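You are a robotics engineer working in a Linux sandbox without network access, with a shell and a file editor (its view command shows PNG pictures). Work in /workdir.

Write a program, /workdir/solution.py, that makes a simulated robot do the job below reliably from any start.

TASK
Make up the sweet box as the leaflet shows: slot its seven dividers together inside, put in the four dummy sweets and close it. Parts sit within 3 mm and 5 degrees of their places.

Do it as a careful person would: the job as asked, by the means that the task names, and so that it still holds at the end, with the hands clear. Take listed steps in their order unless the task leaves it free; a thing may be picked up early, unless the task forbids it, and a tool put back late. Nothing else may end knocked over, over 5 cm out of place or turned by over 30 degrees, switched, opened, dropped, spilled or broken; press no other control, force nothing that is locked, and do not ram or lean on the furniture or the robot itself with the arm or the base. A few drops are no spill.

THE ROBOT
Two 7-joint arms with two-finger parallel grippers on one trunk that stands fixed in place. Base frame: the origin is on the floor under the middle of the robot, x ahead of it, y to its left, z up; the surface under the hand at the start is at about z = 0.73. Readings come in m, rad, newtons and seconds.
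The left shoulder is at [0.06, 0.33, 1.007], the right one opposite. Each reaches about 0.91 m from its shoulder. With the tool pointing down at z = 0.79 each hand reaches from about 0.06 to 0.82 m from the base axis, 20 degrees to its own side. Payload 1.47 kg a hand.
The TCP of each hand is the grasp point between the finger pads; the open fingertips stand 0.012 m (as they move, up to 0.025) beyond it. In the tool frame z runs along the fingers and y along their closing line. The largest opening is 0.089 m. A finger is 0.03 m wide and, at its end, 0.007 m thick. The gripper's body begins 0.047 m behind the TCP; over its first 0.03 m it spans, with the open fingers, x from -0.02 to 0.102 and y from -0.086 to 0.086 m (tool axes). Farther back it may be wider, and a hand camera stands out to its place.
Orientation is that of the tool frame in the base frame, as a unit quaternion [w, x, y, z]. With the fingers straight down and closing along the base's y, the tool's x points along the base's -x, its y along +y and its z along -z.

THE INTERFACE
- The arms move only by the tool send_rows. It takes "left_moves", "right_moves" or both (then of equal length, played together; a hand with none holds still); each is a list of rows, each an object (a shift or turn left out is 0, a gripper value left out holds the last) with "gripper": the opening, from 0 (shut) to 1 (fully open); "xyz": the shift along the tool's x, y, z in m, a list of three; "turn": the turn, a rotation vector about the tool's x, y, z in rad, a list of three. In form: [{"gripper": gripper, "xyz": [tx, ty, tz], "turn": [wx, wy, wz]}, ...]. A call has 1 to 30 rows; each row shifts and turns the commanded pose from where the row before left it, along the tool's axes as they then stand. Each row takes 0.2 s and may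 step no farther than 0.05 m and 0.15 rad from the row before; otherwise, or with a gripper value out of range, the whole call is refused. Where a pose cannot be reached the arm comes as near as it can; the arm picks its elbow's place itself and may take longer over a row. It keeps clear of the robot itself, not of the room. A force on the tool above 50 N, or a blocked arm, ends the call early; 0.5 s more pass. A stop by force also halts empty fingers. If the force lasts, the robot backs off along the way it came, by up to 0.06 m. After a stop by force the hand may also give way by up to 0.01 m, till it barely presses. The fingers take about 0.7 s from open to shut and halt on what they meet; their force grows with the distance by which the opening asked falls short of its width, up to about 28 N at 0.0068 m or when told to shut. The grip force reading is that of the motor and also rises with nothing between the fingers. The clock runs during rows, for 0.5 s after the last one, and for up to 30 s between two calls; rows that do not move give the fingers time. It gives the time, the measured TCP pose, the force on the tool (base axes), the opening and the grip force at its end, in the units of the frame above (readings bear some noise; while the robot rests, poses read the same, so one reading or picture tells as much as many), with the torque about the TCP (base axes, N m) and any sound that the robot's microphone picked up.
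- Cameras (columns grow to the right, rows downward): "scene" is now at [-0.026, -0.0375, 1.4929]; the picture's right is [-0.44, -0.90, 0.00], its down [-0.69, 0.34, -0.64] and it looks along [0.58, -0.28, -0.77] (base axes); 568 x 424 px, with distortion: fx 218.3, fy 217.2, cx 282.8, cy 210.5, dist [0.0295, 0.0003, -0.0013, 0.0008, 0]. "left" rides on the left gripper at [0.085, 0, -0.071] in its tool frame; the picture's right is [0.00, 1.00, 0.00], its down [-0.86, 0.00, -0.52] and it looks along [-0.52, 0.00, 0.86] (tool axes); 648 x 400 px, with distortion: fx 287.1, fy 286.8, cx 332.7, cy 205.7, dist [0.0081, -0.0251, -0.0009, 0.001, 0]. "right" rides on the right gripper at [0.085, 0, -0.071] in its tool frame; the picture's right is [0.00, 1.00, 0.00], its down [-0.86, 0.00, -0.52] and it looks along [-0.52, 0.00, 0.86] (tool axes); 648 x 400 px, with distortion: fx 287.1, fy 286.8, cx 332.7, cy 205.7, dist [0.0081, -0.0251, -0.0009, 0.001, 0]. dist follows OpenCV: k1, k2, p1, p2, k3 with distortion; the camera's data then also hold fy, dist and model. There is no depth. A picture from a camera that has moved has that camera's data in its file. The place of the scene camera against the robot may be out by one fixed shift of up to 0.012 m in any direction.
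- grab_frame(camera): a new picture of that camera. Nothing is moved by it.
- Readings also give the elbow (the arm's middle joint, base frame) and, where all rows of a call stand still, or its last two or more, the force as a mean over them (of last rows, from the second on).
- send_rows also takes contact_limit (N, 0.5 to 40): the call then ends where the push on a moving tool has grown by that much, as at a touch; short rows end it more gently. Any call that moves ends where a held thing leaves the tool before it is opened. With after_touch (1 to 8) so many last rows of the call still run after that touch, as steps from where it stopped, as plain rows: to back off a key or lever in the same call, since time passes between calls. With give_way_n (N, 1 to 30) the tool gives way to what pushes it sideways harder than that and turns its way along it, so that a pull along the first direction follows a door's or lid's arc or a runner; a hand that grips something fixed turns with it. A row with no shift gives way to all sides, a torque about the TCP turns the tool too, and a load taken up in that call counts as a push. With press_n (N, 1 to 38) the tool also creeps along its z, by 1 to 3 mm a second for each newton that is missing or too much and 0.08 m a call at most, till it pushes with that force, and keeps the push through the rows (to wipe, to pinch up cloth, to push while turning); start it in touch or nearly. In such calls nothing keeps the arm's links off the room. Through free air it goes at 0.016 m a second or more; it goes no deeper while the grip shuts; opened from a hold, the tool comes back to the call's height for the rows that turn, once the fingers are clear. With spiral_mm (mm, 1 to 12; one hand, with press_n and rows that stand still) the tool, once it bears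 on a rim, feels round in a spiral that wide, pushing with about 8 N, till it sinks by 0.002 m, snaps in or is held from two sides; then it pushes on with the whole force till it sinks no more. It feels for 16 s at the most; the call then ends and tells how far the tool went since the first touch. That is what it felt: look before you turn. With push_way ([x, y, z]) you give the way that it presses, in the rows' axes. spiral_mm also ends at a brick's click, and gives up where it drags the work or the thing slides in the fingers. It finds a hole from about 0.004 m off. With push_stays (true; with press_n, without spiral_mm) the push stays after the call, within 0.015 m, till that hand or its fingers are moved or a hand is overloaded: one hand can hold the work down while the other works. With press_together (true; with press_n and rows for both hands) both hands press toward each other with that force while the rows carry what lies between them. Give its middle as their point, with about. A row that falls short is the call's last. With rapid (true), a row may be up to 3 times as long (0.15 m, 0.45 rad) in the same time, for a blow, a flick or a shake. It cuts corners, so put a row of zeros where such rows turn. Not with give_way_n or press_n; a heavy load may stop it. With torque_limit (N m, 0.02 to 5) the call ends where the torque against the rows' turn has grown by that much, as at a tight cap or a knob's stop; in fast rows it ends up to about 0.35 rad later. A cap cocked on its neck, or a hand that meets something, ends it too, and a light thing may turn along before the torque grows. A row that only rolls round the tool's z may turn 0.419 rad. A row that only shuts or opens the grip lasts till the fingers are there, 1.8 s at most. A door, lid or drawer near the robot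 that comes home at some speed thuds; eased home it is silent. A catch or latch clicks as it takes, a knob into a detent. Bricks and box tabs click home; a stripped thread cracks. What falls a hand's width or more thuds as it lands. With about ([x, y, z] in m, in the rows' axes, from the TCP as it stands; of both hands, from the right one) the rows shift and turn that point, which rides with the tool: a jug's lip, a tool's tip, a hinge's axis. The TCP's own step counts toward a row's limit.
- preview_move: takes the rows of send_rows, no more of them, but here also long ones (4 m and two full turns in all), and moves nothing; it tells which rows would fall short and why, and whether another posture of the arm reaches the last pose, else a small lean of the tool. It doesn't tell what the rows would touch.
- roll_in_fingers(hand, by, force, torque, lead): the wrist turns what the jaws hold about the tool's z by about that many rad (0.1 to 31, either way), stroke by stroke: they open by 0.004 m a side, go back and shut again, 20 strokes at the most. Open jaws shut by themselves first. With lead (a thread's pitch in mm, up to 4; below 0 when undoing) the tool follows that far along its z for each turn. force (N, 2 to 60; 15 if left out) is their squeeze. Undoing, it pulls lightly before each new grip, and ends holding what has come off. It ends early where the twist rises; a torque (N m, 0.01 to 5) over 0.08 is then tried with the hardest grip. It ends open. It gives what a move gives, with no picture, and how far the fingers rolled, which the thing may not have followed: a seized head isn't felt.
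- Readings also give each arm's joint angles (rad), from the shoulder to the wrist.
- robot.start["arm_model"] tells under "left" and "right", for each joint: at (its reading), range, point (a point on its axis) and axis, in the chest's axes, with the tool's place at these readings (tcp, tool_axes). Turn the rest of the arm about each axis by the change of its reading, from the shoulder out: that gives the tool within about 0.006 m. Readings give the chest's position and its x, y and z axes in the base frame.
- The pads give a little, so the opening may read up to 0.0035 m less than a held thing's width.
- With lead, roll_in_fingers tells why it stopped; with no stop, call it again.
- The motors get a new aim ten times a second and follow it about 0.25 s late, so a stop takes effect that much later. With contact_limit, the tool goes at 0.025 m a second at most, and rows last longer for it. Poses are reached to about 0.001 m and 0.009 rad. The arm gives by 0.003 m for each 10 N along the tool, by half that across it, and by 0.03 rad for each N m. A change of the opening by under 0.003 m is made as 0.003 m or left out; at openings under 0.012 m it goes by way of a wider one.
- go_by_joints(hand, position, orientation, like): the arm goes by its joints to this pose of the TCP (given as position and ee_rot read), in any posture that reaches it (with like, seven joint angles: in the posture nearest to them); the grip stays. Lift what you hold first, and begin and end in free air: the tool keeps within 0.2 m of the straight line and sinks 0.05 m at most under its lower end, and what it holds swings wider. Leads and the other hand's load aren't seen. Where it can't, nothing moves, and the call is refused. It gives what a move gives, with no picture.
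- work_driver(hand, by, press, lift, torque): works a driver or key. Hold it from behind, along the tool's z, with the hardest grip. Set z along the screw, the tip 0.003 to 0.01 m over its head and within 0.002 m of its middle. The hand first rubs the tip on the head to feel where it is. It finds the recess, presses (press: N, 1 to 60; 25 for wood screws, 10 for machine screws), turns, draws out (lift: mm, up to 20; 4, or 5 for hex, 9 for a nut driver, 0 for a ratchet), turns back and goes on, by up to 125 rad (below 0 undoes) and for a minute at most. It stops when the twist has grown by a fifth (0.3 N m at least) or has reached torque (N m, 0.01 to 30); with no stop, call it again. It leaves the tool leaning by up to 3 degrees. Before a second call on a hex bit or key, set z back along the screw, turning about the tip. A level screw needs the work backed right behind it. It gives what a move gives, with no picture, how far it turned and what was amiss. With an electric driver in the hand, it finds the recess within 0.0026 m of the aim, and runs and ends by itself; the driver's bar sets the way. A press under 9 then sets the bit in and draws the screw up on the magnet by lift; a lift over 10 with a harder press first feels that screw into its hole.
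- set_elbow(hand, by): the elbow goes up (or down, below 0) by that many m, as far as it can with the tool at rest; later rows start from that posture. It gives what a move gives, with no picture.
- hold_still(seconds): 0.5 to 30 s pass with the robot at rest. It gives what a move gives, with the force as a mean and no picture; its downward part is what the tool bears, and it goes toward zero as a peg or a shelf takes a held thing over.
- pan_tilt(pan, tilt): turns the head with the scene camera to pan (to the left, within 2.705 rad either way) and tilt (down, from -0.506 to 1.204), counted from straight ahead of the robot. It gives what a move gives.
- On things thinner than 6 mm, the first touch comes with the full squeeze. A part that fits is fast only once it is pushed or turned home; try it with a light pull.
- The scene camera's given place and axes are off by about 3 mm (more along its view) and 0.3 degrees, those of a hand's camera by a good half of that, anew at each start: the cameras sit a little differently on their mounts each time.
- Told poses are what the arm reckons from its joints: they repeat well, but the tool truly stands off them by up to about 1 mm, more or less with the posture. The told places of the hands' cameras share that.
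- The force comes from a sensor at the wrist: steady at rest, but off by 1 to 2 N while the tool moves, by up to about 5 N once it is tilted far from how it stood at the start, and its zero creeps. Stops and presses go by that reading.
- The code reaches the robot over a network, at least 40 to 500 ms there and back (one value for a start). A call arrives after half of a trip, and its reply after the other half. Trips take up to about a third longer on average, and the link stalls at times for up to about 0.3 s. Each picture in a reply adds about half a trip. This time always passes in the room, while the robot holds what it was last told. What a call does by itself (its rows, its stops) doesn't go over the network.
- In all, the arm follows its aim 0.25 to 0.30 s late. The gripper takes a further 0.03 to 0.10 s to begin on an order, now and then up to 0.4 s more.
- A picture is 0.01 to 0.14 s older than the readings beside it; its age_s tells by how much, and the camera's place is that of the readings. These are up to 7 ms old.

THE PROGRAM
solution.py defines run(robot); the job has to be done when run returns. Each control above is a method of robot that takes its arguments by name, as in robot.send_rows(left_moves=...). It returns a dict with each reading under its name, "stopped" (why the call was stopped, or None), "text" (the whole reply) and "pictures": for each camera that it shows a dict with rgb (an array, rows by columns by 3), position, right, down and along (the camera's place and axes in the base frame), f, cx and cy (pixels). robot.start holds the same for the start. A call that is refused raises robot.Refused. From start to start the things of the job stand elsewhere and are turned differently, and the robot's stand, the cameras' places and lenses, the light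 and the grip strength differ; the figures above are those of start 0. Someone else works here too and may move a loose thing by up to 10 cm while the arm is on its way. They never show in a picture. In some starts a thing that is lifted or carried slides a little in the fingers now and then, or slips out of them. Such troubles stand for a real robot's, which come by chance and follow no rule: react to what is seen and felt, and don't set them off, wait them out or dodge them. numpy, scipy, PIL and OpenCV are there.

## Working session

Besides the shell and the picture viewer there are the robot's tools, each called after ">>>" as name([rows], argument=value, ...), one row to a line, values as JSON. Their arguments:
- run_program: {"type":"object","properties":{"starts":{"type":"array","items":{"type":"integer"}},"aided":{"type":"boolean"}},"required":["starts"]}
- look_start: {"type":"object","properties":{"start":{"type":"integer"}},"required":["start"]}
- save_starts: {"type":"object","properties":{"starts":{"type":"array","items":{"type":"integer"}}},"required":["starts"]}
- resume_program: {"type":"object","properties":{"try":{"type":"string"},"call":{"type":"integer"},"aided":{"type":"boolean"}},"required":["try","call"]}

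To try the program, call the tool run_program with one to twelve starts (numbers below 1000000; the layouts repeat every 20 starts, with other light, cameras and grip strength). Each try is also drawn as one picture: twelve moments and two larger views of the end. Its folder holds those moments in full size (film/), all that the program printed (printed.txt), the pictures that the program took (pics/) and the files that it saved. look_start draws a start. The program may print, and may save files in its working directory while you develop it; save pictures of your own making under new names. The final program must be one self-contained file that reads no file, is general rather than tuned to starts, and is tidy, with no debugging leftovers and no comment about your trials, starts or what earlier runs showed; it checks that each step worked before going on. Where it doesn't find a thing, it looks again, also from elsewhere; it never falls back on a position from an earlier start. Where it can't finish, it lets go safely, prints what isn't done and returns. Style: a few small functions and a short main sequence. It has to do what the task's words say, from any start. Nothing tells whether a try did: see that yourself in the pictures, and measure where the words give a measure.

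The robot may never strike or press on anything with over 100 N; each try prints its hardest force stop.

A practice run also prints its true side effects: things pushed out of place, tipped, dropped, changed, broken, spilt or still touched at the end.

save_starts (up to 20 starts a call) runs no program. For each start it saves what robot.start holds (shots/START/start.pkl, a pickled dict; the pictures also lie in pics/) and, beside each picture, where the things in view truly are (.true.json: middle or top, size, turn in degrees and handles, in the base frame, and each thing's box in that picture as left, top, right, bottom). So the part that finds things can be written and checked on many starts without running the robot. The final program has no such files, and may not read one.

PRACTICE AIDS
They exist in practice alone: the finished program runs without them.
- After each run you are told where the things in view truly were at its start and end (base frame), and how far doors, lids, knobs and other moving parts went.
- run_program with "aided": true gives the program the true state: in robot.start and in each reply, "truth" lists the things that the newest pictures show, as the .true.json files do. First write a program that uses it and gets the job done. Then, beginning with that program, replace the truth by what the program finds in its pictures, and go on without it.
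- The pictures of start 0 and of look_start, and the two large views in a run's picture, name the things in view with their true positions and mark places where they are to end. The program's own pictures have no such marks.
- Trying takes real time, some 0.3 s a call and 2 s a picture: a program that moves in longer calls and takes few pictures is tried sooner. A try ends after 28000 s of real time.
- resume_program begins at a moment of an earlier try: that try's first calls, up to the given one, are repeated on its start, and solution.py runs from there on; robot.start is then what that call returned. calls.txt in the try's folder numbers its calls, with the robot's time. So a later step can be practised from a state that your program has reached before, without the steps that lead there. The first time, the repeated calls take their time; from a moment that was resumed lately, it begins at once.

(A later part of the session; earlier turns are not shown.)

```bash
cd /workdir/dev; cat c_dev.py; cat d_drop.py; cat d1.py; cat summ.py; cat dbg.py; cat show.py; cat events.py; ./build.sh final; nproc; ls /workdir
```

```text
# ======================= development harness (not part of the final program)
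import json, pickle, traceback, time
np.set_printoptions(suppress=True, linewidth=200, precision=4)
def log(*a):
    with open("log.txt", "a") as f: print(*a, file=f)
STATE = dict(n=0, truth=[], pic=0)
class Spy:
    def __init__(s, robot):
        s._r = robot; s.start = robot.start; s.Refused = robot.Refused
        s._f = open('trace.jsonl', 'w'); s._log('start', {}, robot.start); s._read = dict(robot.start)
    def _log(s, name, kw, r):
        d = {k: v for k, v in r.items() if k not in ('pictures', 'arm_model', 'text')}
        s._f.write(json.dumps(dict(n=STATE['n'], call=name, kw=kw, r=d), default=lambda o: np.asarray(o).tolist()) + '\n'); s._f.flush()
    def __getattr__(s, name):
        f = getattr(s._r, name)
        def g(**kw):
            STATE['n'] += 1
            try: r = f(**kw)
            except s.Refused as e:
                log(STATE['n'], 'REFUSED', name, str(e)[:200]); raise
            s._log(name, kw, r)
            for k, v in r.items():
                if 'reach' in k or 'sound' in k or 'clear' in k or 'heard' in k: log(STATE['n'], '  !', k, str(v)[:200])
            if r.get('stopped') and 'as was asked' not in r['stopped']: log(STATE['n'], '  ! STOP', r['stopped'][:200])
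            if name == 'grab_frame':
                STATE['truth'] = r.get('truth') or []
                pickle.dump(dict(pic=r['pictures'][kw['camera']], truth=STATE['truth'], read={k: v for k, v in s._read.items() if k not in ('pictures', 'truth', 'arm_model')}), open(f"p{STATE['n']:04d}.pkl", 'wb'))
            else: s._read.update(r)
            r.pop('truth', None)
            return r
        return g
def ypr(P): return Rotation.from_matrix(P[:3, :3]).as_euler('ZYX', degrees=True).round(1)
def versus(kind, pose):
    key = {'box': 'sweet box', 'lid': 'window lid'}.get(kind.name, kind.name.replace(' sweet', ' dummy sweet'))
    c = [t for t in STATE['truth'] if t['name'] == key]
    if not c: return ''
    p = carry(pose, np.array([[0, 0, {'box': -0.017, 'lid': -0.0025}.get(kind.name, 0)]]))[0]
    t = min(c, key=lambda t: norm(np.array(t['centre']) - p))
    return f"err {((p - t['centre']) * 1e3).round(1)} T yaw {t['yaw']} tilt {t['tilt']}"
_fit = fit
def fit(views, kind, guess, doubt):
    pose, share = _fit(views, kind, guess, doubt)
    import sys
    d = difference(guess, pose)
    log(STATE['n'], '   fit', sys._getframe(1).f_code.co_name, kind.name, f'q{share:.2f}', pose[:3, 3].round(4), ypr(pose), 'd', (d[:3] * 1e3).round(1), np.degrees(d[3:]).round(1), versus(kind, pose))
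    return pose, share
def wrap(cls, name, after=None):
    f = getattr(cls, name)
    def g(self, *a):
        if after is None: log(STATE['n'], name, *[x.name if isinstance(x, Kind) else x.side for x in a if isinstance(x, (Kind, Hand))])
        try: r = f(self, *a)
        except Mishap as e:
            if not getattr(e, 'logged', 0):
                e.logged = 1; log(STATE['n'], 'MISHAP in', name, str(e)[:150]); print(STATE['n'], 'mishap', name, str(e)[:70])
            raise
        if after: log(STATE['n'], ' ', name, after(self, a, r))
        return r
    setattr(cls, name, g)
for _n in ('overview', 'get_ready', 'take_stock', 'look_over', 'pick_up', 'hand_over', 'insert', 'press_home', 'put_in', 'free_hands'): wrap(Job, _n)
wrap(Job, 'choose', lambda s, a, r: (r[2].side, r[1][:3, 3].round(3), ypr(r[1]), 'grip', (a[0].grips.index(r[3]) if r[3] in a[0].grips else 'pinch %s %.4f' % (r[3].tool[:3, 3].round(3), r[3].span)), 'twist %.0f strain %.2f' % (r[2].twist(r[1] @ r[3].tool), r[2].strain(r[1] @ r[3].tool))))
wrap(Hand, 'feel', lambda s, a, r: f"{r} left {(difference(s.pose, a[0])[:3] * 1e3).round(1)} z {s.pose[2, 3]:.4f} F {s.readings[s.side + '_ft_force']} M {s.readings[s.side + '_torque']}")
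wrap(Hand, 'take', lambda s, a, r: f"{s.width} {s.readings[s.side + '_grip_force']} F {s.readings[s.side + '_ft_force']}")
wrap(Hand, 'jump', lambda s, a, r: f"{s.side} {s.pose[:3, 3].round(3)}")
_run = run
def run(robot):
    t0 = time.process_time()
    try: _run(Spy(robot))
    except Exception:
        log(traceback.format_exc()); raise
    log('END calls', STATE['n'], 'cpu', time.process_time() - t0)


# ---- drop tests
TRIES = 60
def drop_run(robot, first, last, drops, seed, u_range=(0, 1)):
    robot = Spy(robot); job = Job(robot); rng = np.random.default_rng(seed)
    for h in job.hands:
        h.open(max(h.width, 0.02)); h.move(shift(z=max(0.9 - h.pose[2, 3], 0.001)) @ h.pose)
    job.persist(job.get_ready); job.done = STEPS[:first]
    real = Job.insert; st = dict(left=0, src=None, base=0)
    def insert(self, hand, kind, at):
        if st['src'] is None: st['src'] = hand.source @ hand.hold
        if not st['left']: return real(self, hand, kind, at)
        st['left'] -= 1
        u = rng.uniform(*u_range)
        end = HOVER @ self.seat(hand, at, hand.hold)
        a = min((frame(st['src'][:3, 3], (*st['src'][:2, 0], 0), Z) @ turn('z', s) @ inv(hand.hold) for s in (0, 180)), key=hand.strain)
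        if u < 0.3: goal = shift(*rng.normal(0, .002, 2), 0.02 + (SAFE_Z - a[2, 3] - 0.02) * u / 0.3) @ a
        else:
            a[2, 3] = end[2, 3] = SAFE_Z; v = (u - 0.3) / 0.7
            goal = hand.upright((1 - v) * a[:3, 3] + v * end[:3, 3], (1 - v) * hand.twist(a) + v * hand.twist(end))
        goal = goal @ turn('x', rng.normal(0, 2)) @ turn('y', rng.normal(0, 3))
        self.travel(hand, goal); hand.open(hand.width + 0.015); self.trouble = goal[:2, 3]
        robot.grab_frame(camera=hand.side)
        c = [t for t in STATE['truth'] if t['name'].split()[0] == kind.name.split()[0].replace('lid', 'window') and (t['tilt'] > 4 or norm(np.array(t['centre'][:2]) - goal[:2, 3]) < 0.02)]
        log(STATE['n'], 'DROP', f'u{u:.2f}', [(((np.array(t['centre']) - self.box[:3, 3] * [1, 1, 0]) * 1e3).round().astype(int).tolist(), t['yaw'], t['tilt']) for t in c])
        st['n'] = 0
        raise Mishap('dropped')
    Job.insert = insert
    for kind, at in STEPS[first:last]:
        st.update(left=drops, src=None, n=-1)
        while True:
            st['n'] += 1; job.mishaps = st['n'] + (st['left'] < drops and st['n'] == 0)
            if st['n'] > 6: log('GAVE UP'); return
            try:
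                if job.mishaps: job.free_hands(); job.overview()
                job.put_in(kind, at); break
            except (Mishap, robot.Refused) as e: pass
    job.free_hands(); log('END')
def run(robot): drop_run(robot, 0, 2, 3, int(abs(robot.start['left_position'][0]) * 1e4))
import sys,glob,re
for pat in sys.argv[1:]:
  for r in sorted(glob.glob(f'/workdir/runs/{pat}*')):
    L=open(r+'/log.txt').read().splitlines(); out=[]; cur=None; tries=''; sec=''
    for l in L:
        w=l.split()
        if len(w)>2 and w[1] in('put_in','insert','press_home','pick_up','hand_over','free_hands'): sec=w[1]
        if len(w)>2 and w[1]=='put_in': out.append(' | '+w[2][0].upper()+':')
        if len(w)>2 and w[1]=='choose': out.append(w[2][2].upper())
        if len(w)>2 and w[1]=='hand_over': out.append('H')
        if len(w)>2 and w[1]=='feel' and sec in('insert','press_home'): out.append((' ' if sec=='insert' else ' p')+'%.0f'%(float(re.search(r'left \[(.*?)\]',l)[1].split()[2])-(3 if sec=='insert' else 4)))
        m=re.search(r'fit check_place (blue|green|lid).* d \[(.*?)\]',l)
        if m: out.append('('+','.join(m[2].split()[:2])+')')
        if 'MISHAP' in l: out.append(f' <{w[0]} '+' '.join(w[3:])[:60]+'>')
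        if ' ! ' in l or 'REFUSED' in l: out.append(' {'+l[:70]+'}')
        if len(w)>1 and w[1]=='DROP': out.append('\n    '+l)
        if 'GAVE' in l: out.append(' GAVE UP')
        if 'Error' in l: out.append(l)
    print(r.split('/')[-1],''.join(out),L[-1][:30] if L[-1].startswith('END') else '')
import pickle, numpy as np, cv2, json, time
np.set_printoptions(suppress=True, linewidth=170, precision=4)
def loadp(f): return pickle.load(open(f,'rb'))
def save(name,im): cv2.imwrite('/workdir/view/'+name+'.png',np.clip(im,0,255).astype(np.uint8)[...,::-1])
def truth0(s): return json.load(open(f'/workdir/shots/{s%20}/pics/000_scene.true.json'))['things']
def draw(im, view, pose, kind, col=(0,255,255), sc=1):
    for _, c in kind.outlines:
        _, px, _ = view.outline(pose, c)
        for p in px:
            if abs(p).max()<5000: cv2.circle(im, tuple(((p+.5)*sc-.5).round().astype(int)), 0 if sc==1 else 1, col, -1)
def tile(ims, cols):
    h=max(i.shape[0] for i in ims); w=max(i.shape[1] for i in ims)
    ims=[np.pad(i,((0,h-i.shape[0]),(0,w-i.shape[1]),(0,0))) for i in ims]
    while len(ims)%cols: ims.append(ims[0]*0)
    return np.vstack([np.hstack(ims[i:i+cols]) for i in range(0,len(ims),cols)])
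PAL={'gold':(255,220,0),'maroon':(200,0,60),'white':(255,255,255),'wood':(120,90,60),'table':(0,70,40),'blue':(0,80,255),'green':(0,255,0),'brown':(255,120,255)}
def classes(v):
    im=sum(v.maps[k][...,None]*np.array(c) for k,c in PAL.items())
    return np.clip(im,0,255)*(0.4+0.6*v.seen[...,None])+(1-v.seen[...,None])*[0,40,60]
from a_see import *
def side_of(d): return min(('left','right'),key=lambda h: norm(np.array(d['read'][h+'_position'])-d['pic']['position']))
def mkview(d, C=np.eye(4), mask=True):
    v=View(d['pic'],C)
    if mask:
        for b in finger_blocks(d['read'][side_of(d)+'_gripper_width']): v.hide(v.told@inv(CAMERA),b)
    return v
def calib(d):
    v=View(d['pic']); p,q=fit([v],FINGERS,v.told,spread(2,2,3,.2,.2,.2)); return inv(p)@v.told,q
def ypr(P): return Rotation.from_matrix(P[:3,:3]).as_euler('ZYX',degrees=True).round(1)
def near(T,name,p):
    c=[t for t in T if name in t['name']]; return min(c,key=lambda t:norm(np.array(t['centre'])[:2]-p[:2]))
import glob
def runpics(run):
    r=glob.glob(f'/workdir/runs/{run}*')[0]; return r,sorted(int(f[-8:-4]) for f in glob.glob(r+'/p[0-9]*.pkl'))
_cal={}
def rview(run,n,mask=True):
    r,ns=runpics(run); d=loadp(f'{r}/p{n:04d}.pkl')
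    if d['pic']['rgb'].shape[1]<600: return View(d['pic']),d
    h=side_of(d)
    if (r,h) not in _cal:
        for k in ns:
            e=loadp(f'{r}/p{k:04d}.pkl')
            if e['pic']['rgb'].shape[1]>600 and side_of(e)==h: _cal[r,h]=calib(e)[0],View(e['pic']).gains; break
    v=View(d['pic'],*_cal[r,h]); v.tool=v.told@inv(CAMERA)
    if mask:
        for b in finger_blocks(d['read'][h+'_gripper_width']): v.hide(v.tool,b)
    return v,d
def zoom(v,c,r,sc,things=()):
    im=cv2.resize(v.rgb*1.4,None,fx=sc,fy=sc,interpolation=cv2.INTER_CUBIC)
    for P,k in things: draw(im,v,P,k,sc=sc)
    c=np.int32(c); return im[max(0,(c[1]-r)*sc):(c[1]+r)*sc,max(0,(c[0]-r)*sc):(c[0]+r)*sc]
import sys,glob
from dbg import *
run=glob.glob(f'/workdir/runs/{sys.argv[1]}*')[0]; sc=float(sys.argv[2]); cols=int(sys.argv[3])
ims=[]
for n in sys.argv[4:]:
    im=loadp(f'{run}/p{int(n):04d}.pkl')['pic']['rgb'].copy()
    im=cv2.resize(im,None,fx=sc,fy=sc,interpolation=cv2.INTER_AREA); cv2.putText(im,n,(4,16),0,.55,(0,255,255),1); ims.append(im)
save('m',tile(ims,cols))
import json,sys,numpy as np
from base import quat_R
def load(run): return [json.loads(l) for l in open(f'/workdir/runs/{run}/trace.jsonl')]
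def events(run,verbose=False):
    L=load(run); st={}; known=[]; out=[]
    for e in L:
        r=e['r']
        st.update({k:v for k,v in r.items() if k!='truth'})
        if r.get('stopped') and 'as was asked' not in r['stopped']: out.append((e['n'],'STOP',r['stopped'][:150]))
        for k in r:
            if 'sound' in k or 'heard' in k or 'micro' in k: out.append((e['n'],k,r[k]))
        T=r.get('truth')
        if not T: continue
        held=None
        for h in('left','right'):
            if st[h+'_grip_force']>5 and st[h+'_gripper_width']>0.001:
                p=np.array(st[h+'_position']);R=quat_R(st[h+'_ee_rot'])
                c=[t for t in T if np.linalg.norm(np.array(t['centre'])-p-R[:,2]*0.03)<0.016 and t['name']!='sweet box']
                if c:
                    t=min(c,key=lambda t:np.linalg.norm(np.array(t['centre'])-p-R[:,2]*0.028)); held=t
                    o=R.T@(np.array(t['centre'])-p)*1e3
                    key=(h,t['name']); 
                    if st.get('ref') is None or st['ref'][0]!=key: st['ref']=(key,o,t['tilt'])
                    elif abs(o-st['ref'][1]).max()>1.6 or abs(t['tilt']-st['ref'][2])>1:
                        out.append((e['n'],'slide',t['name'],st['ref'][1].round(1).tolist(),'->',o.round(1).tolist(),st['ref'][2],'->',t['tilt'],'z',p[2])); st['ref']=(key,o,t['tilt'])
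        if all(st[h+'_grip_force']<5 for h in('left','right')): st['ref']=None
        for t in T:
            if t is held: continue
            same=[k for k in known if k['name']==t['name'] and np.linalg.norm(np.array(k['centre'])-t['centre'])<0.003]
            if same: same[0].update(t); continue
            known.append(dict(t))
            near=min(np.linalg.norm(np.array(st[h+'_position'])-t['centre']) for h in('left','right'))
            if e['n']>0 and (near>0.045 or verbose): out.append((e['n'],'new',t['name'],t['centre'],t['yaw'],t['tilt'],'hand dist %.3f'%near, 't',st['clock']))
    return out
if __name__=='__main__':
    for run in sys.argv[1:]:
        print('==',run)
        for o in events(run): print('  ',*o)
2
dev
pics
runs
shots
solution.py
start0
view
```

>>> run_program(starts=[45,46,47,48])

```text
start 45: the program ran to its end; ended at 572 s after 401 calls; force stops 0; side effects: none; picture: runs/020_start45/film.png
truly, at the start (base frame, m): long divider middle [0.328, 0.08, 0.751], turned -90.0 degrees; long divider middle [0.436, 0.08, 0.751], turned -90.0 degrees; long divider middle [0.508, 0.08, 0.751], turned -90.0 degrees; short divider middle [0.292, 0.08, 0.751], turned -90.0 degrees; short divider middle [0.364, 0.08, 0.751], turned -90.0 degrees; short divider middle [0.4, 0.08, 0.751], turned -90.0 degrees; short divider middle [0.472, 0.08, 0.751], turned -90.0 degrees; green dummy sweet middle [0.5, -0.065, 0.753], turned 90.0 degrees; blue dummy sweet middle [0.488, -0.229, 0.753], turned -180.0 degrees; green dummy sweet middle [0.534, -0.169, 0.753], turned 13.0 degrees; blue dummy sweet middle [0.5, -0.125, 0.753], turned 90.0 degrees; window lid middle [0.385, -0.388, 0.758], turned -105.0 degrees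; sweet box middle [0.365, -0.155, 0.755], turned -90.0 degrees; divider board middle [0.4, -0.155, 0.739], turned -90.0 degrees; sweet box leaflet middle [0.7, -0.09, 0.863], turned -86.0 degrees
truly, at the end (base frame, m): long divider middle [0.332, -0.156, 0.754], turned -89.0 degrees; long divider middle [0.365, -0.156, 0.754], turned -90.0 degrees; long divider middle [0.4, -0.156, 0.754], turned -89.0 degrees; short divider middle [0.365, -0.105, 0.754], turned -180.0 degrees; short divider middle [0.366, -0.207, 0.754], turned -180.0 degrees; short divider middle [0.366, -0.139, 0.754], turned -180.0 degrees; short divider middle [0.366, -0.173, 0.754], turned -180.0 degrees; green dummy sweet middle [0.348, -0.122, 0.756], turned 105.0 degrees; blue dummy sweet middle [0.349, -0.19, 0.756], turned -144.0 degrees; green dummy sweet middle [0.383, -0.189, 0.756], turned 46.0 degrees; blue dummy sweet middle [0.382, -0.122, 0.756], turned 124.0 degrees; window lid middle [0.366, -0.156, 0.773], turned -89.0 degrees; sweet box middle [0.366, -0.156, 0.755], turned -90.0 degrees; divider board middle [0.4, -0.155, 0.739], turned -90.0 degrees

start 46: the program ran to its end; ended at 655 s after 449 calls; force stops 0; side effects: none; picture: runs/020_start46/film.png
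truly, at the start (base frame, m): long divider middle [0.428, 0.13, 0.751], turned -90.0 degrees; long divider middle [0.536, 0.13, 0.751], turned -90.0 degrees; long divider middle [0.608, 0.13, 0.751], turned -90.0 degrees; short divider middle [0.392, 0.13, 0.751], turned -90.0 degrees; short divider middle [0.464, 0.13, 0.751], turned -90.0 degrees; short divider middle [0.5, 0.13, 0.751], turned -90.0 degrees; short divider middle [0.572, 0.13, 0.751], turned -90.0 degrees; green dummy sweet middle [0.6, -0.015, 0.753], turned 90.0 degrees; blue dummy sweet middle [0.625, -0.251, 0.753], turned -118.0 degrees; green dummy sweet middle [0.6, -0.135, 0.753], turned 90.0 degrees; blue dummy sweet middle [0.631, -0.092, 0.753], turned 164.0 degrees; window lid middle [0.43, -0.361, 0.758], turned 21.0 degrees; sweet box middle [0.465, -0.105, 0.755], turned -90.0 degrees; divider board middle [0.5, -0.105, 0.739], turned -90.0 degrees; sweet box leaflet middle [0.762, -0.037, 0.863], turned -91.0 degrees
truly, at the end (base frame, m): long divider middle [0.43, -0.105, 0.754], turned -90.0 degrees; long divider middle [0.464, -0.105, 0.754], turned -90.0 degrees; long divider middle [0.498, -0.106, 0.754], turned -90.0 degrees; short divider middle [0.464, -0.055, 0.754], turned 180.0 degrees; short divider middle [0.464, -0.157, 0.754], turned 180.0 degrees; short divider middle [0.464, -0.089, 0.754], turned 180.0 degrees; short divider middle [0.464, -0.123, 0.754], turned 180.0 degrees; green dummy sweet middle [0.481, -0.139, 0.756], turned 115.0 degrees; blue dummy sweet middle [0.481, -0.072, 0.756], turned -80.0 degrees; green dummy sweet middle [0.447, -0.072, 0.756], turned 130.0 degrees; blue dummy sweet middle [0.447, -0.14, 0.756], turned -170.0 degrees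; window lid middle [0.464, -0.106, 0.773], turned 90.0 degrees; sweet box middle [0.464, -0.106, 0.755], turned -90.0 degrees

start 47: the program ran to its end; ended at 573 s after 459 calls; force stops 0; side effects: none; picture: runs/020_start47/film.png
truly, at the start (base frame, m): long divider middle [0.428, 0.08, 0.751], turned -90.0 degrees; long divider middle [0.536, 0.08, 0.751], turned -90.0 degrees; long divider middle [0.608, 0.08, 0.751], turned -90.0 degrees; short divider middle [0.392, 0.08, 0.751], turned -90.0 degrees; short divider middle [0.464, 0.08, 0.751], turned -90.0 degrees; short divider middle [0.5, 0.08, 0.751], turned -90.0 degrees; short divider middle [0.572, 0.08, 0.751], turned -90.0 degrees; green dummy sweet middle [0.625, -0.043, 0.753], turned -107.0 degrees; blue dummy sweet middle [0.609, -0.351, 0.753], turned -94.0 degrees; green dummy sweet middle [0.695, 0.109, 0.744], turned -105.0 degrees; blue dummy sweet middle [0.634, -0.096, 0.753], turned -85.0 degrees; window lid middle [0.507, -0.47, 0.758], turned 10.0 degrees; sweet box middle [0.465, -0.155, 0.755], turned -90.0 degrees; divider board middle [0.5, -0.155, 0.739], turned -90.0 degrees; sweet box leaflet middle [0.807, -0.184, 0.863], turned -92.0 degrees
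truly, at the end (base frame, m): long divider middle [0.432, -0.157, 0.754], turned -90.0 degrees; long divider middle [0.466, -0.157, 0.754], turned -90.0 degrees; long divider middle [0.5, -0.157, 0.754], turned -90.0 degrees; short divider middle [0.466, -0.105, 0.754], turned -180.0 degrees; short divider middle [0.467, -0.207, 0.754], turned -180.0 degrees; short divider middle [0.466, -0.139, 0.754], turned -180.0 degrees; short divider middle [0.466, -0.173, 0.754], turned -180.0 degrees; green dummy sweet middle [0.483, -0.189, 0.756], turned -81.0 degrees; blue dummy sweet middle [0.449, -0.189, 0.756], turned -38.0 degrees; green dummy sweet middle [0.448, -0.123, 0.756], turned 121.0 degrees; blue dummy sweet middle [0.483, -0.122, 0.756], turned -48.0 degrees; window lid middle [0.466, -0.156, 0.773], turned 91.0 degrees; sweet box middle [0.466, -0.156, 0.755], turned -90.0 degrees; divider board middle [0.5, -0.155, 0.739], turned -90.0 degrees

start 48: the program ran to its end; ended at 1050 s after 661 calls; force stops 0; side effects: none; picture: runs/020_start48/film.png
truly, at the start (base frame, m): long divider middle [0.328, 0.03, 0.751], turned -90.0 degrees; long divider middle [0.436, 0.03, 0.751], turned -90.0 degrees; long divider middle [0.508, 0.03, 0.751], turned -90.0 degrees; short divider middle [0.292, 0.03, 0.751], turned -90.0 degrees; short divider middle [0.364, 0.03, 0.751], turned -90.0 degrees; short divider middle [0.4, 0.03, 0.751], turned -90.0 degrees; short divider middle [0.472, 0.03, 0.751], turned -90.0 degrees; green dummy sweet middle [0.597, 0.107, 0.744], turned 135.0 degrees; blue dummy sweet middle [0.501, -0.433, 0.753], turned 53.0 degrees; green dummy sweet middle [0.522, -0.258, 0.753], turned -36.0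 degrees; blue dummy sweet middle [0.516, -0.314, 0.753], turned 11.0 degrees; window lid middle [0.325, -0.517, 0.758], turned 93.0 degrees; sweet box middle [0.365, -0.205, 0.755], turned -90.0 degrees; divider board middle [0.4, -0.205, 0.739], turned -90.0 degrees; sweet box leaflet middle [0.704, -0.28, 0.863], turned -78.0 degrees
truly, at the end (base frame, m): long divider middle [0.329, -0.207, 0.754], turned -89.0 degrees; long divider middle [0.363, -0.206, 0.754], turned -89.0 degrees; long divider middle [0.397, -0.206, 0.754], turned -89.0 degrees; short divider middle [0.363, -0.155, 0.754], turned -179.0 degrees; short divider middle [0.364, -0.257, 0.754], turned -179.0 degrees; short divider middle [0.363, -0.189, 0.754], turned -179.0 degrees; short divider middle [0.364, -0.223, 0.754], turned -179.0 degrees; green dummy sweet middle [0.345, -0.172, 0.756], turned -114.0 degrees; blue dummy sweet middle [0.346, -0.239, 0.756], turned 124.0 degrees; green dummy sweet middle [0.381, -0.24, 0.756], turned 2.0 degrees; blue dummy sweet middle [0.379, -0.174, 0.756], turned 64.0 degrees; window lid middle [0.363, -0.206, 0.773], turned 91.0 degrees; sweet box middle [0.363, -0.206, 0.755], turned -89.0 degrees; divider board middle [0.398, -0.205, 0.739], turned -90.0 degrees; sweet box leaflet middle [0.704, -0.28, 0.863], turned -78.0 degrees
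```

```bash
cd /workdir/dev; cp ../solution.py v1_final.py; cp a_see.py v1_a.py; cp b_act.py v1_b.py; python summ.py 019
```

```text
019_start3  | L:L
    49 DROP u0.51 [([123, 160, 747], -91.0, 90)] <49 put_in dropped> | L:LH
    107 DROP u0.69 [([62, 107, 740], 177.0, 90)] <107 put_in dropped> | L:L
    140 DROP u0.77 [([47, 65, 767], -151.0, 82), ([62, 107, 740], 177.0, 90)] <140 put_in dropped> | L:LH 0 p-0 | L:R
    239 DROP u0.52 [([-26, 164, 768], -89.0, 12), ([63, 106, 740], 178.0, 90)] <239 put_in dropped> | L:L
    272 DROP u0.46 [([-26, 183, 760], -92.0, 0), ([63, 107, 740], 178.0, 90)] <272 put_in dropped> | L:L {303   ! STOP stopped in row 1 (left hand): the held thing left the too} <303 put_in stopped in row 1 (left hand): the held thing left the> | L:L 0 p-0 END
019_start4  | L:L
    49 DROP u0.97 [([39, 10, 770], -90.0, 11)] <49 put_in dropped> | L:L <88 pick_up the long divider is not where it was> | L:R
    138 DROP u0.84 [([59, 53, 775], -90.0, 15)] <138 put_in dropped> | L:L
    325 DROP u0.54 [([104, 155, 758], -90.0, 5), ([59, 54, 775], -90.0, 15)] <325 put_in dropped> | L:L -1 p-0 | L:L
    399 DROP u0.67 [([-14, 114, 779], -92.0, 13), ([111, 156, 758], -90.0, 5)] <399 put_in dropped> | L:L {441   ! STOP stopped in row 1 (left hand): the held thing left the too} <441 put_in stopped in row 1 (left hand): the held thing left the> | L:RH
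    510 DROP u0.82 [([-9, 58, 776], -91.0, 15), ([111, 156, 758], -90.0, 5)] <510 put_in dropped> | L:L <550 pick_up the long divider is not where it was> | L:L {580   ! STOP stopped in row 4 (left hand): the held thing left the too} <580 insert stopped in row 4 (left hand): the held thing left the> | L:L -0 p-0 END
019_start5  | L:L
    49 DROP u0.35 [([139, 218, 760], -90.0, 0)] <49 put_in dropped> | L:L
    94 DROP u0.74 [([78, 91, 751], -90.0, 0)] <94 put_in dropped> | L:L
    287 DROP u0.10 [([143, 237, 751], -90.0, 0)] <287 put_in dropped> | L:L 0 p-0 | L:L
    367 DROP u0.81 [([20, 62, 777], -91.0, 16)] <367 put_in dropped> | L:R
    441 DROP u0.37 [([65, 210, 760], -89.0, 0)] <441 put_in dropped> | L:R
    513 DROP u0.12 [([71, 234, 757], -90.0, 9)] <513 put_in dropped> | L:L <695 pick_up something is in the fingers' way> | L:R 9 p-0 END
```

View /workdir/runs/020_start48/film.png

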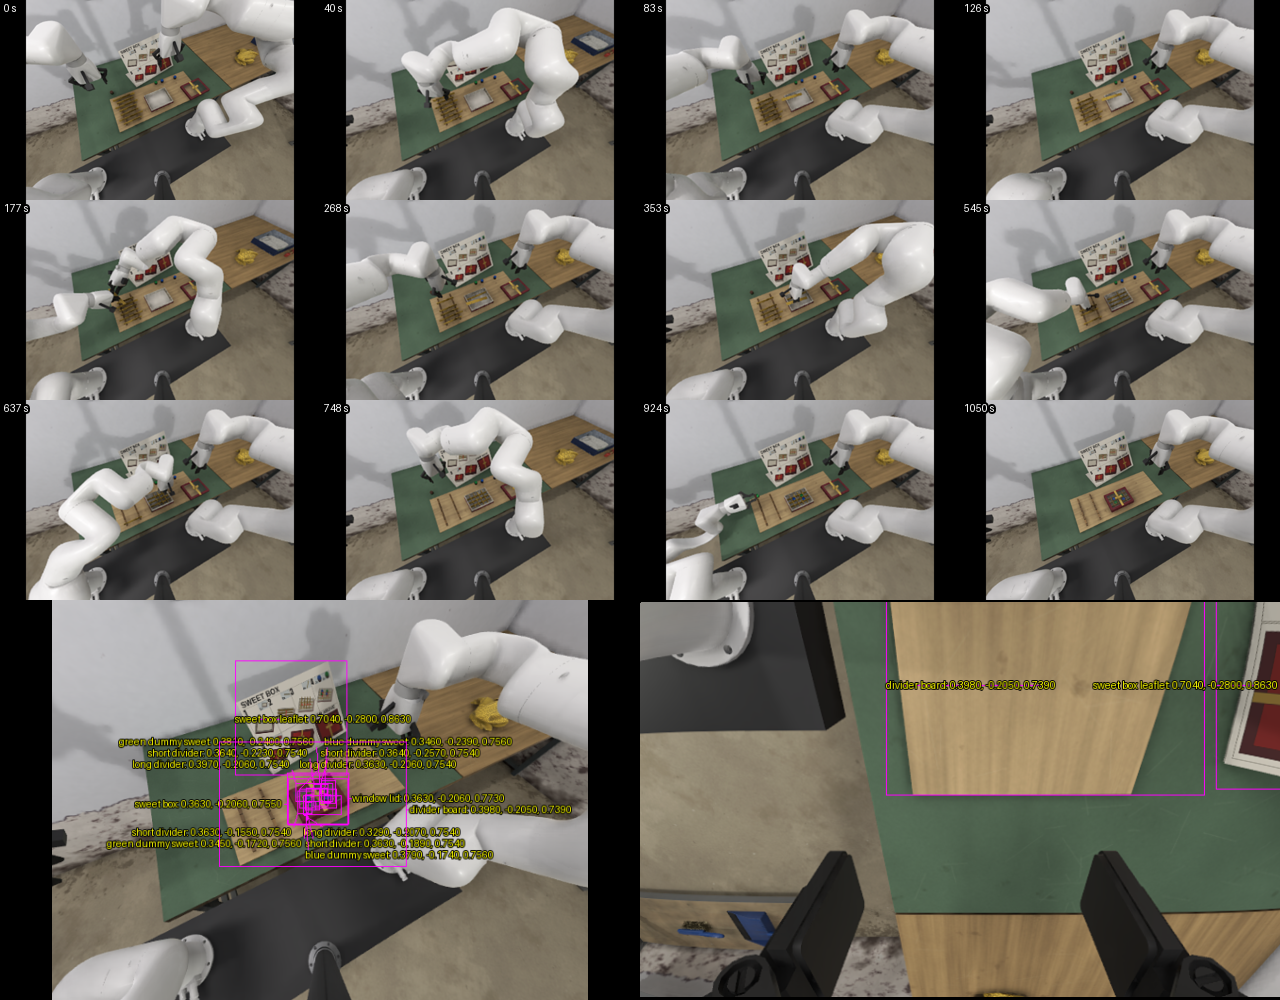

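```bash
cd /workdir/dev; awk '$1>=107 && $1<=145' ../runs/019_start3/log.txt | cut -c1-210
```

```text
107 DROP u0.69 [([62, 107, 740], 177.0, 90)]
107 MISHAP in put_in dropped
107 free_hands
112   jump right [ 0.33 -0.45  1.  ]
112 overview
113    fit overview box q1.00 [ 0.4112 -0.0009  0.7726] [-90.    0.    0.1] d [ 4.7 -0.5  0.6] [ 0.1  0.  -0.2] 
113    fit overview lid q0.94 [ 0.4754 -0.299   0.7607] [171.8  -0.    0. ] d [ 0.4  1.9 -0.3] [ 0.  -0.   2.1] err [-4.6  4.   0.2] T yaw -8.0 tilt 0
113    fit overview leaflet q0.61 [0.635  0.006  0.7307] [-3.3 -0.   0. ] d [-0.4 -3.1  0.7] [ 0.  -0.  -0.7] 
113 put_in long divider
113 take_stock long divider
113 look_over
126    fit look_over box q0.99 [ 0.4149 -0.0046  0.7727] [89.9 -0.   0.1] d [-0.   0.2 -0.1] [ 0.1 -0.   0. ] err [-0.1  0.4  0.7] T yaw -90.0 tilt 0
126    fit look_over lid q0.23 [ 0.4799 -0.3047  0.7611] [171.2   0.   -0. ] d [-1.6  2.3  0.1] [-0.   0.  -0.5] err [-0.1 -1.7  0.6] T yaw -8.0 tilt 0
126    fit survey long divider q0.35 [0.4776 0.109  0.74  ] [177.5  -0.1   0.2] d [  7.6  -4.6 -11. ] [ 0.2 -0.1  0.5] err [ 0.6  7.  -0. ] T yaw 177.0 tilt 90
126    fit survey long divider q0.90 [0.3778 0.2312 0.7521] [-90.1  -0.5   1.9] d [2.1 0.1 1.1] [ 1.9 -0.5  0.5] err [-0.2  1.2  1.1] T yaw -90.0 tilt 0
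126    fit survey long divider q0.91 [0.4863 0.2304 0.7535] [-90.   -0.5  -0.3] d [ 2.8 -0.5  2.5] [-0.3 -0.5  0. ] err [0.3 0.4 2.5] T yaw -90.0 tilt 0
126    fit survey short divider q0.85 [0.3411 0.232  0.7504] [-90.1  -0.1  -0.7] d [ 1.4 -0.3 -0.6] [-0.7 -0.1  0.8] err [-0.9  2.  -0.6] T yaw -90.0 tilt 0
126    fit survey short divider q0.91 [0.5219 0.2296 0.7542] [89.9  0.4 -0.2] d [6.3 1.1 3.2] [-0.2  0.4 -0.6] err [-0.1 -0.4  3.2] T yaw -90.0 tilt 0
126    fit survey long divider q0.37 [0.4766 0.0923 0.754 ] [175.5  -0.2   0.2] d [1.5 1.9 3. ] [ 0.2 -0.2  0.4] err [-0.4 -9.7 14. ] T yaw 177.0 tilt 90
126    fit survey short divider q0.91 [0.4143 0.2301 0.7542] [90.   0.6  0.3] d [ 0.4 -0.4  3.2] [ 0.3  0.6 -0.2] err [0.3 0.1 3.2] T yaw -90.0 tilt 0
126    fit survey short divider q0.88 [0.4501 0.2302 0.7537] [-89.9  -0.4  -0.9] d [-1.8 -0.3  2.7] [-0.9 -0.4 -0.5] err [0.1 0.2 2.7] T yaw -90.0 tilt 0
126    fit survey long divider q0.79 [0.4772 0.1014 0.7417] [-2.5  0.2 90.6] d [ 4.2 -2.2  2.3] [-19.   -0.3   0.2] err [ 0.2 -0.6  1.7] T yaw 177.0 tilt 90
126   choose ('left', array([0.486, 0.23 , 0.751]), array([-90.,   0.,   0.]), 'grip', 0, 'twist 103 strain 0.07')
126 pick_up left
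131    fit pick_up long divider q1.00 [0.486  0.2306 0.7507] [-90.1  -0.2   1.8] d [-0.2 -0.3 -0.3] [ 1.8 -0.2 -0.1] err [-0.   0.6 -0.3] T yaw -90.0 tilt 0
133   feel False left [-0.2 -0.3  0.6] z 0.7771 F [0.2, -0.3, -0.2] M [0.04, 0.03, 0.0]
135   take 0.002 23.8 F [0.8, -0.3, -0.3]
140 DROP u0.77 [([47, 65, 767], -151.0, 82), ([62, 107, 740], 177.0, 90)]
140 MISHAP in put_in dropped
140 free_hands
145   jump left [0.33 0.45 1.  ]
145 overview
```

```bash
cd /workdir/dev; awk '$1>=94 && $1<=140' ../runs/019_start5/log.txt | cut -c1-210; echo; awk '$1>=138 && $1<=175' ../runs/019_start4/log.txt | cut -c1-210
```

```text
94 DROP u0.74 [([78, 91, 751], -90.0, 0)]
94 MISHAP in put_in dropped
94 free_hands
99   jump left [0.33  0.449 1.   ]
99 overview
100    fit overview box q1.00 [ 0.3559 -0.1571  0.7723] [-89.9  -0.    0. ] d [-3.8 -0.2  0.3] [ 0.  -0.  -0.2] err [-9.1 -2.1  0.3] T yaw -90.0 tilt 0
100    fit overview lid q0.90 [ 0.3751 -0.388   0.7604] [75.4 -0.   0. ] d [-0.5 -0.4 -0.6] [ 0.  -0.   0.9] err [-9.9  0.  -0.1] T yaw -105.0 tilt 0
100    fit overview leaflet q0.61 [ 0.5961 -0.1002  0.7303] [ 4.1 -0.  -0. ] d [ 3.2 -2.2  0.3] [-0.  -0.   0.7] 
100 put_in long divider
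100 take_stock long divider
100 look_over
112    fit look_over box q0.98 [ 0.3631 -0.1544  0.7728] [90.   0.2  0.2] d [ 1.   0.  -0.2] [0.2 0.2 0.1] err [-2.   0.5  0.8] T yaw -90.0 tilt 0
112    fit look_over lid q0.92 [ 0.3826 -0.3888  0.76  ] [75.2 -0.1  0. ] d [-2.7 -0.1 -1. ] [ 0.  -0.1 -0.1] err [-2.4 -0.8 -0.5] T yaw -105.0 tilt 0
112    fit survey long divider q0.63 [0.436  0.0223 0.7533] [92.6 -0.1  0.5] d [1.8 0.4 2.3] [ 0.5 -0.1  0.4] err [  1.  -57.7   2.3] T yaw -90.0 tilt 0
112    fit survey long divider q0.88 [0.3266 0.0814 0.7531] [90.1  0.4  1.5] d [-1.4 -0.7  2.1] [1.5 0.4 0.7] err [-0.4  1.4  2.1] T yaw -90.0 tilt 0
112    fit survey short divider q0.92 [0.4705 0.0796 0.7516] [90.   0.2 -0.1] d [5.2 0.9 0.6] [-0.1  0.2  0.6] err [-0.5 -0.4  0.6] T yaw -90.0 tilt 0
112    fit survey short divider q0.89 [0.2904 0.0808 0.7522] [90.1  0.3 -0.3] d [-0.9 -1.1  1.2] [-0.3  0.3 -1.2] err [-0.6  0.8  1.2] T yaw -90.0 tilt 0
112    fit survey short divider q0.86 [0.363  0.0809 0.7541] [89.9  0.3 -1. ] d [-0.6 -0.1  3.1] [-1.   0.3 -0. ] err [0.  0.9 3.1] T yaw -90.0 tilt 0
112    fit survey short divider q0.96 [0.3984 0.0803 0.7535] [89.7  0.7  0.7] d [-1.   0.4  2.5] [ 0.7  0.7 -0.1] err [-0.6  0.3  2.5] T yaw -90.0 tilt 0
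112    fit survey short divider q0.78 [0.4359 0.1028 0.7489] [90.3  0.4  0.1] d [-3.4 -1.6 -2.1] [0.1 0.4 1.5] err [-35.1  22.8  -2.1] T yaw -90.0 tilt 0
112    fit survey long divider q0.58 [0.4359 0.0256 0.7533] [92.7 -0.4  1.4] d [-3.7  4.   6.1] [-11.7   2.1  -2.6] err [  0.9 -54.4   2.3] T yaw -90.0 tilt 0
112 look_over
116   jump right [ 0.33 -0.45  1.  ]
128    fit look_over box q0.99 [ 0.3632 -0.1554  0.7729] [90.   0.2 -0. ] d [-1.  -0.1  0.1] [-0.   0.2  0. ] err [-1.8 -0.5  0.9] T yaw -90.0 tilt 0
128    fit look_over lid q0.80 [ 0.383  -0.3898  0.7609] [75.1  0.  -0. ] d [-3.5 -0.7 -0.1] [-0.   0.  -0.2] err [-2.  -1.8  0.4] T yaw -105.0 tilt 0
128    fit survey short divider q0.84 [0.4361 0.1011 0.7502] [91.4  0.5 -0.3] d [-0.8 -0.4 -0.8] [-0.3  0.5  0.4] err [-34.9  21.1  -0.8] T yaw -90.0 tilt 0
128 look_over
131   jump left [0.33 0.45 1.  ]

138 DROP u0.84 [([59, 53, 775], -90.0, 15)]
138 MISHAP in put_in dropped
138 free_hands
143   jump right [ 0.33 -0.45  1.  ]
143 overview
144    fit overview box q0.79 [ 0.3595 -0.0573  0.7723] [-89.4  -0.    0. ] d [-2.7  3.6  0.3] [ 0.  -0.  -5.8] 
144    fit overview lid q0.93 [ 0.3235 -0.2663  0.7605] [178.4  -0.   -0. ] d [ 0.1  1.4 -0.5] [-0.  -0.   1.2] err [-5.5 -1.3  0. ] T yaw 178.0 tilt 0
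144    fit overview leaflet q0.60 [ 0.5897 -0.1824  0.7303] [ 4.2 -0.  -0. ] d [ 1.7 -9.5  0.3] [-0.  -0.   2.6] 
144 put_in long divider
144 take_stock long divider
144 look_over
156    fit look_over box q0.95 [ 0.3644 -0.0546  0.7731] [89.9 -0.2 -0. ] d [-0.7 -0.4  0.1] [-0.  -0.2 -0. ] err [-0.6  0.4  1.1] T yaw -90.0 tilt 0
156    fit look_over lid q0.89 [ 0.3278 -0.2656  0.7599] [178.1  -0.    0. ] d [ 1.7  0.6 -0.2] [ 0.  -0.  -0.2] err [-1.2 -0.6 -0.6] T yaw 178.0 tilt 0
156    fit survey long divider q0.58 [0.436  0.1308 0.752 ] [-89.3   1.1  -1. ] d [-1.5 -1.3  1. ] [-1.   1.1 -0.4] err [  0.  -49.2   1. ] T yaw -90.0 tilt 0
156    fit survey short divider q0.88 [0.4728 0.1807 0.7507] [90.2 -0.3  0.2] d [ 6.3 -0.1 -0.3] [ 0.2 -0.3  1.1] err [ 0.8  0.7 -0.3] T yaw -90.0 tilt 0
156    fit survey long divider q0.58 [0.4311 0.0016 0.7569] [83.9  0.   1. ] d [-0.6  2.   5.9] [ 1.   0.  -0.6] err [  8.1   2.6 -18.1] T yaw -90.0 tilt 15
156    fit survey short divider q0.94 [0.4    0.1804 0.7529] [-90.   -0.6   1. ] d [-2.2 -0.7  1.9] [ 1.  -0.6  0.3] err [0.  0.4 1.9] T yaw -90.0 tilt 0
156    fit survey long divider q0.89 [0.3278 0.1812 0.7532] [-90.2  -0.4   1.9] d [2.6 0.5 2.2] [ 1.9 -0.4  0.2] err [-0.2  1.2  2.2] T yaw -90.0 tilt 0
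156    fit survey short divider q0.91 [0.3635 0.1795 0.7558] [90.   0.1  0.5] d [2.3 0.8 4.8] [ 0.5  0.1 -0.2] err [-0.5 -0.5  4.8] T yaw -90.0 tilt 0
156    fit survey short divider q0.91 [0.2906 0.1831 0.7509] [-90.2  -0.2  -1.2] d [-6.4 -0.6 -0.1] [-1.2 -0.2  0.5] err [-1.4  3.1 -0.1] T yaw -90.0 tilt 0
156    fit survey long divider q0.50 [0.4384 0.106  0.7456] [-87.5   6.7  -1.4] d [ 0.2 -1.1  2.4] [2.1 2.7 1. ] err [  2.4 -74.   -5.4] T yaw -90.0 tilt 0
156    fit survey short divider q0.78 [ 0.4232 -0.0206  0.7705] [-90.4  12.8   0.2] d [ 0.8  0.3 -1.3] [ 0.1  0.3 -0.4] err [  23.2 -200.6   19.5] T yaw -90.0 tilt 0
156    fit survey long divider q0.88 [0.4373 0.1777 0.7516] [91.6 -0.3  1.9] d [-0.6 -2.2 -0.2] [-0.5  0.4  2.1] err [ 1.3 -2.3  0.6] T yaw -90.0 tilt 0
156 look_over
168    fit look_over box q0.87 [ 0.3641 -0.0539  0.7732] [89.8 -0.  -0. ] d [0.7 0.3 0.1] [-0. -0. -0.] err [-0.9  1.1  1.2] T yaw -90.0 tilt 0
168    fit look_over lid q0.10 [ 0.3281 -0.2679  0.7602] [178.   0.  -0.] d [1.4 2.9 0.1] [-0.   0.  -0.4] err [-0.9 -2.9 -0.3] T yaw 178.0 tilt 0
168    fit survey short divider q0.97 [0.4236 0.0209 0.7769] [-88.7  20.3   0.3] d [-1.2 -4.9  4.1] [ 5.1  1.8 -3. ] err [  23.6 -159.1   25.9] T yaw -90.0 tilt 0
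168 look_over
```

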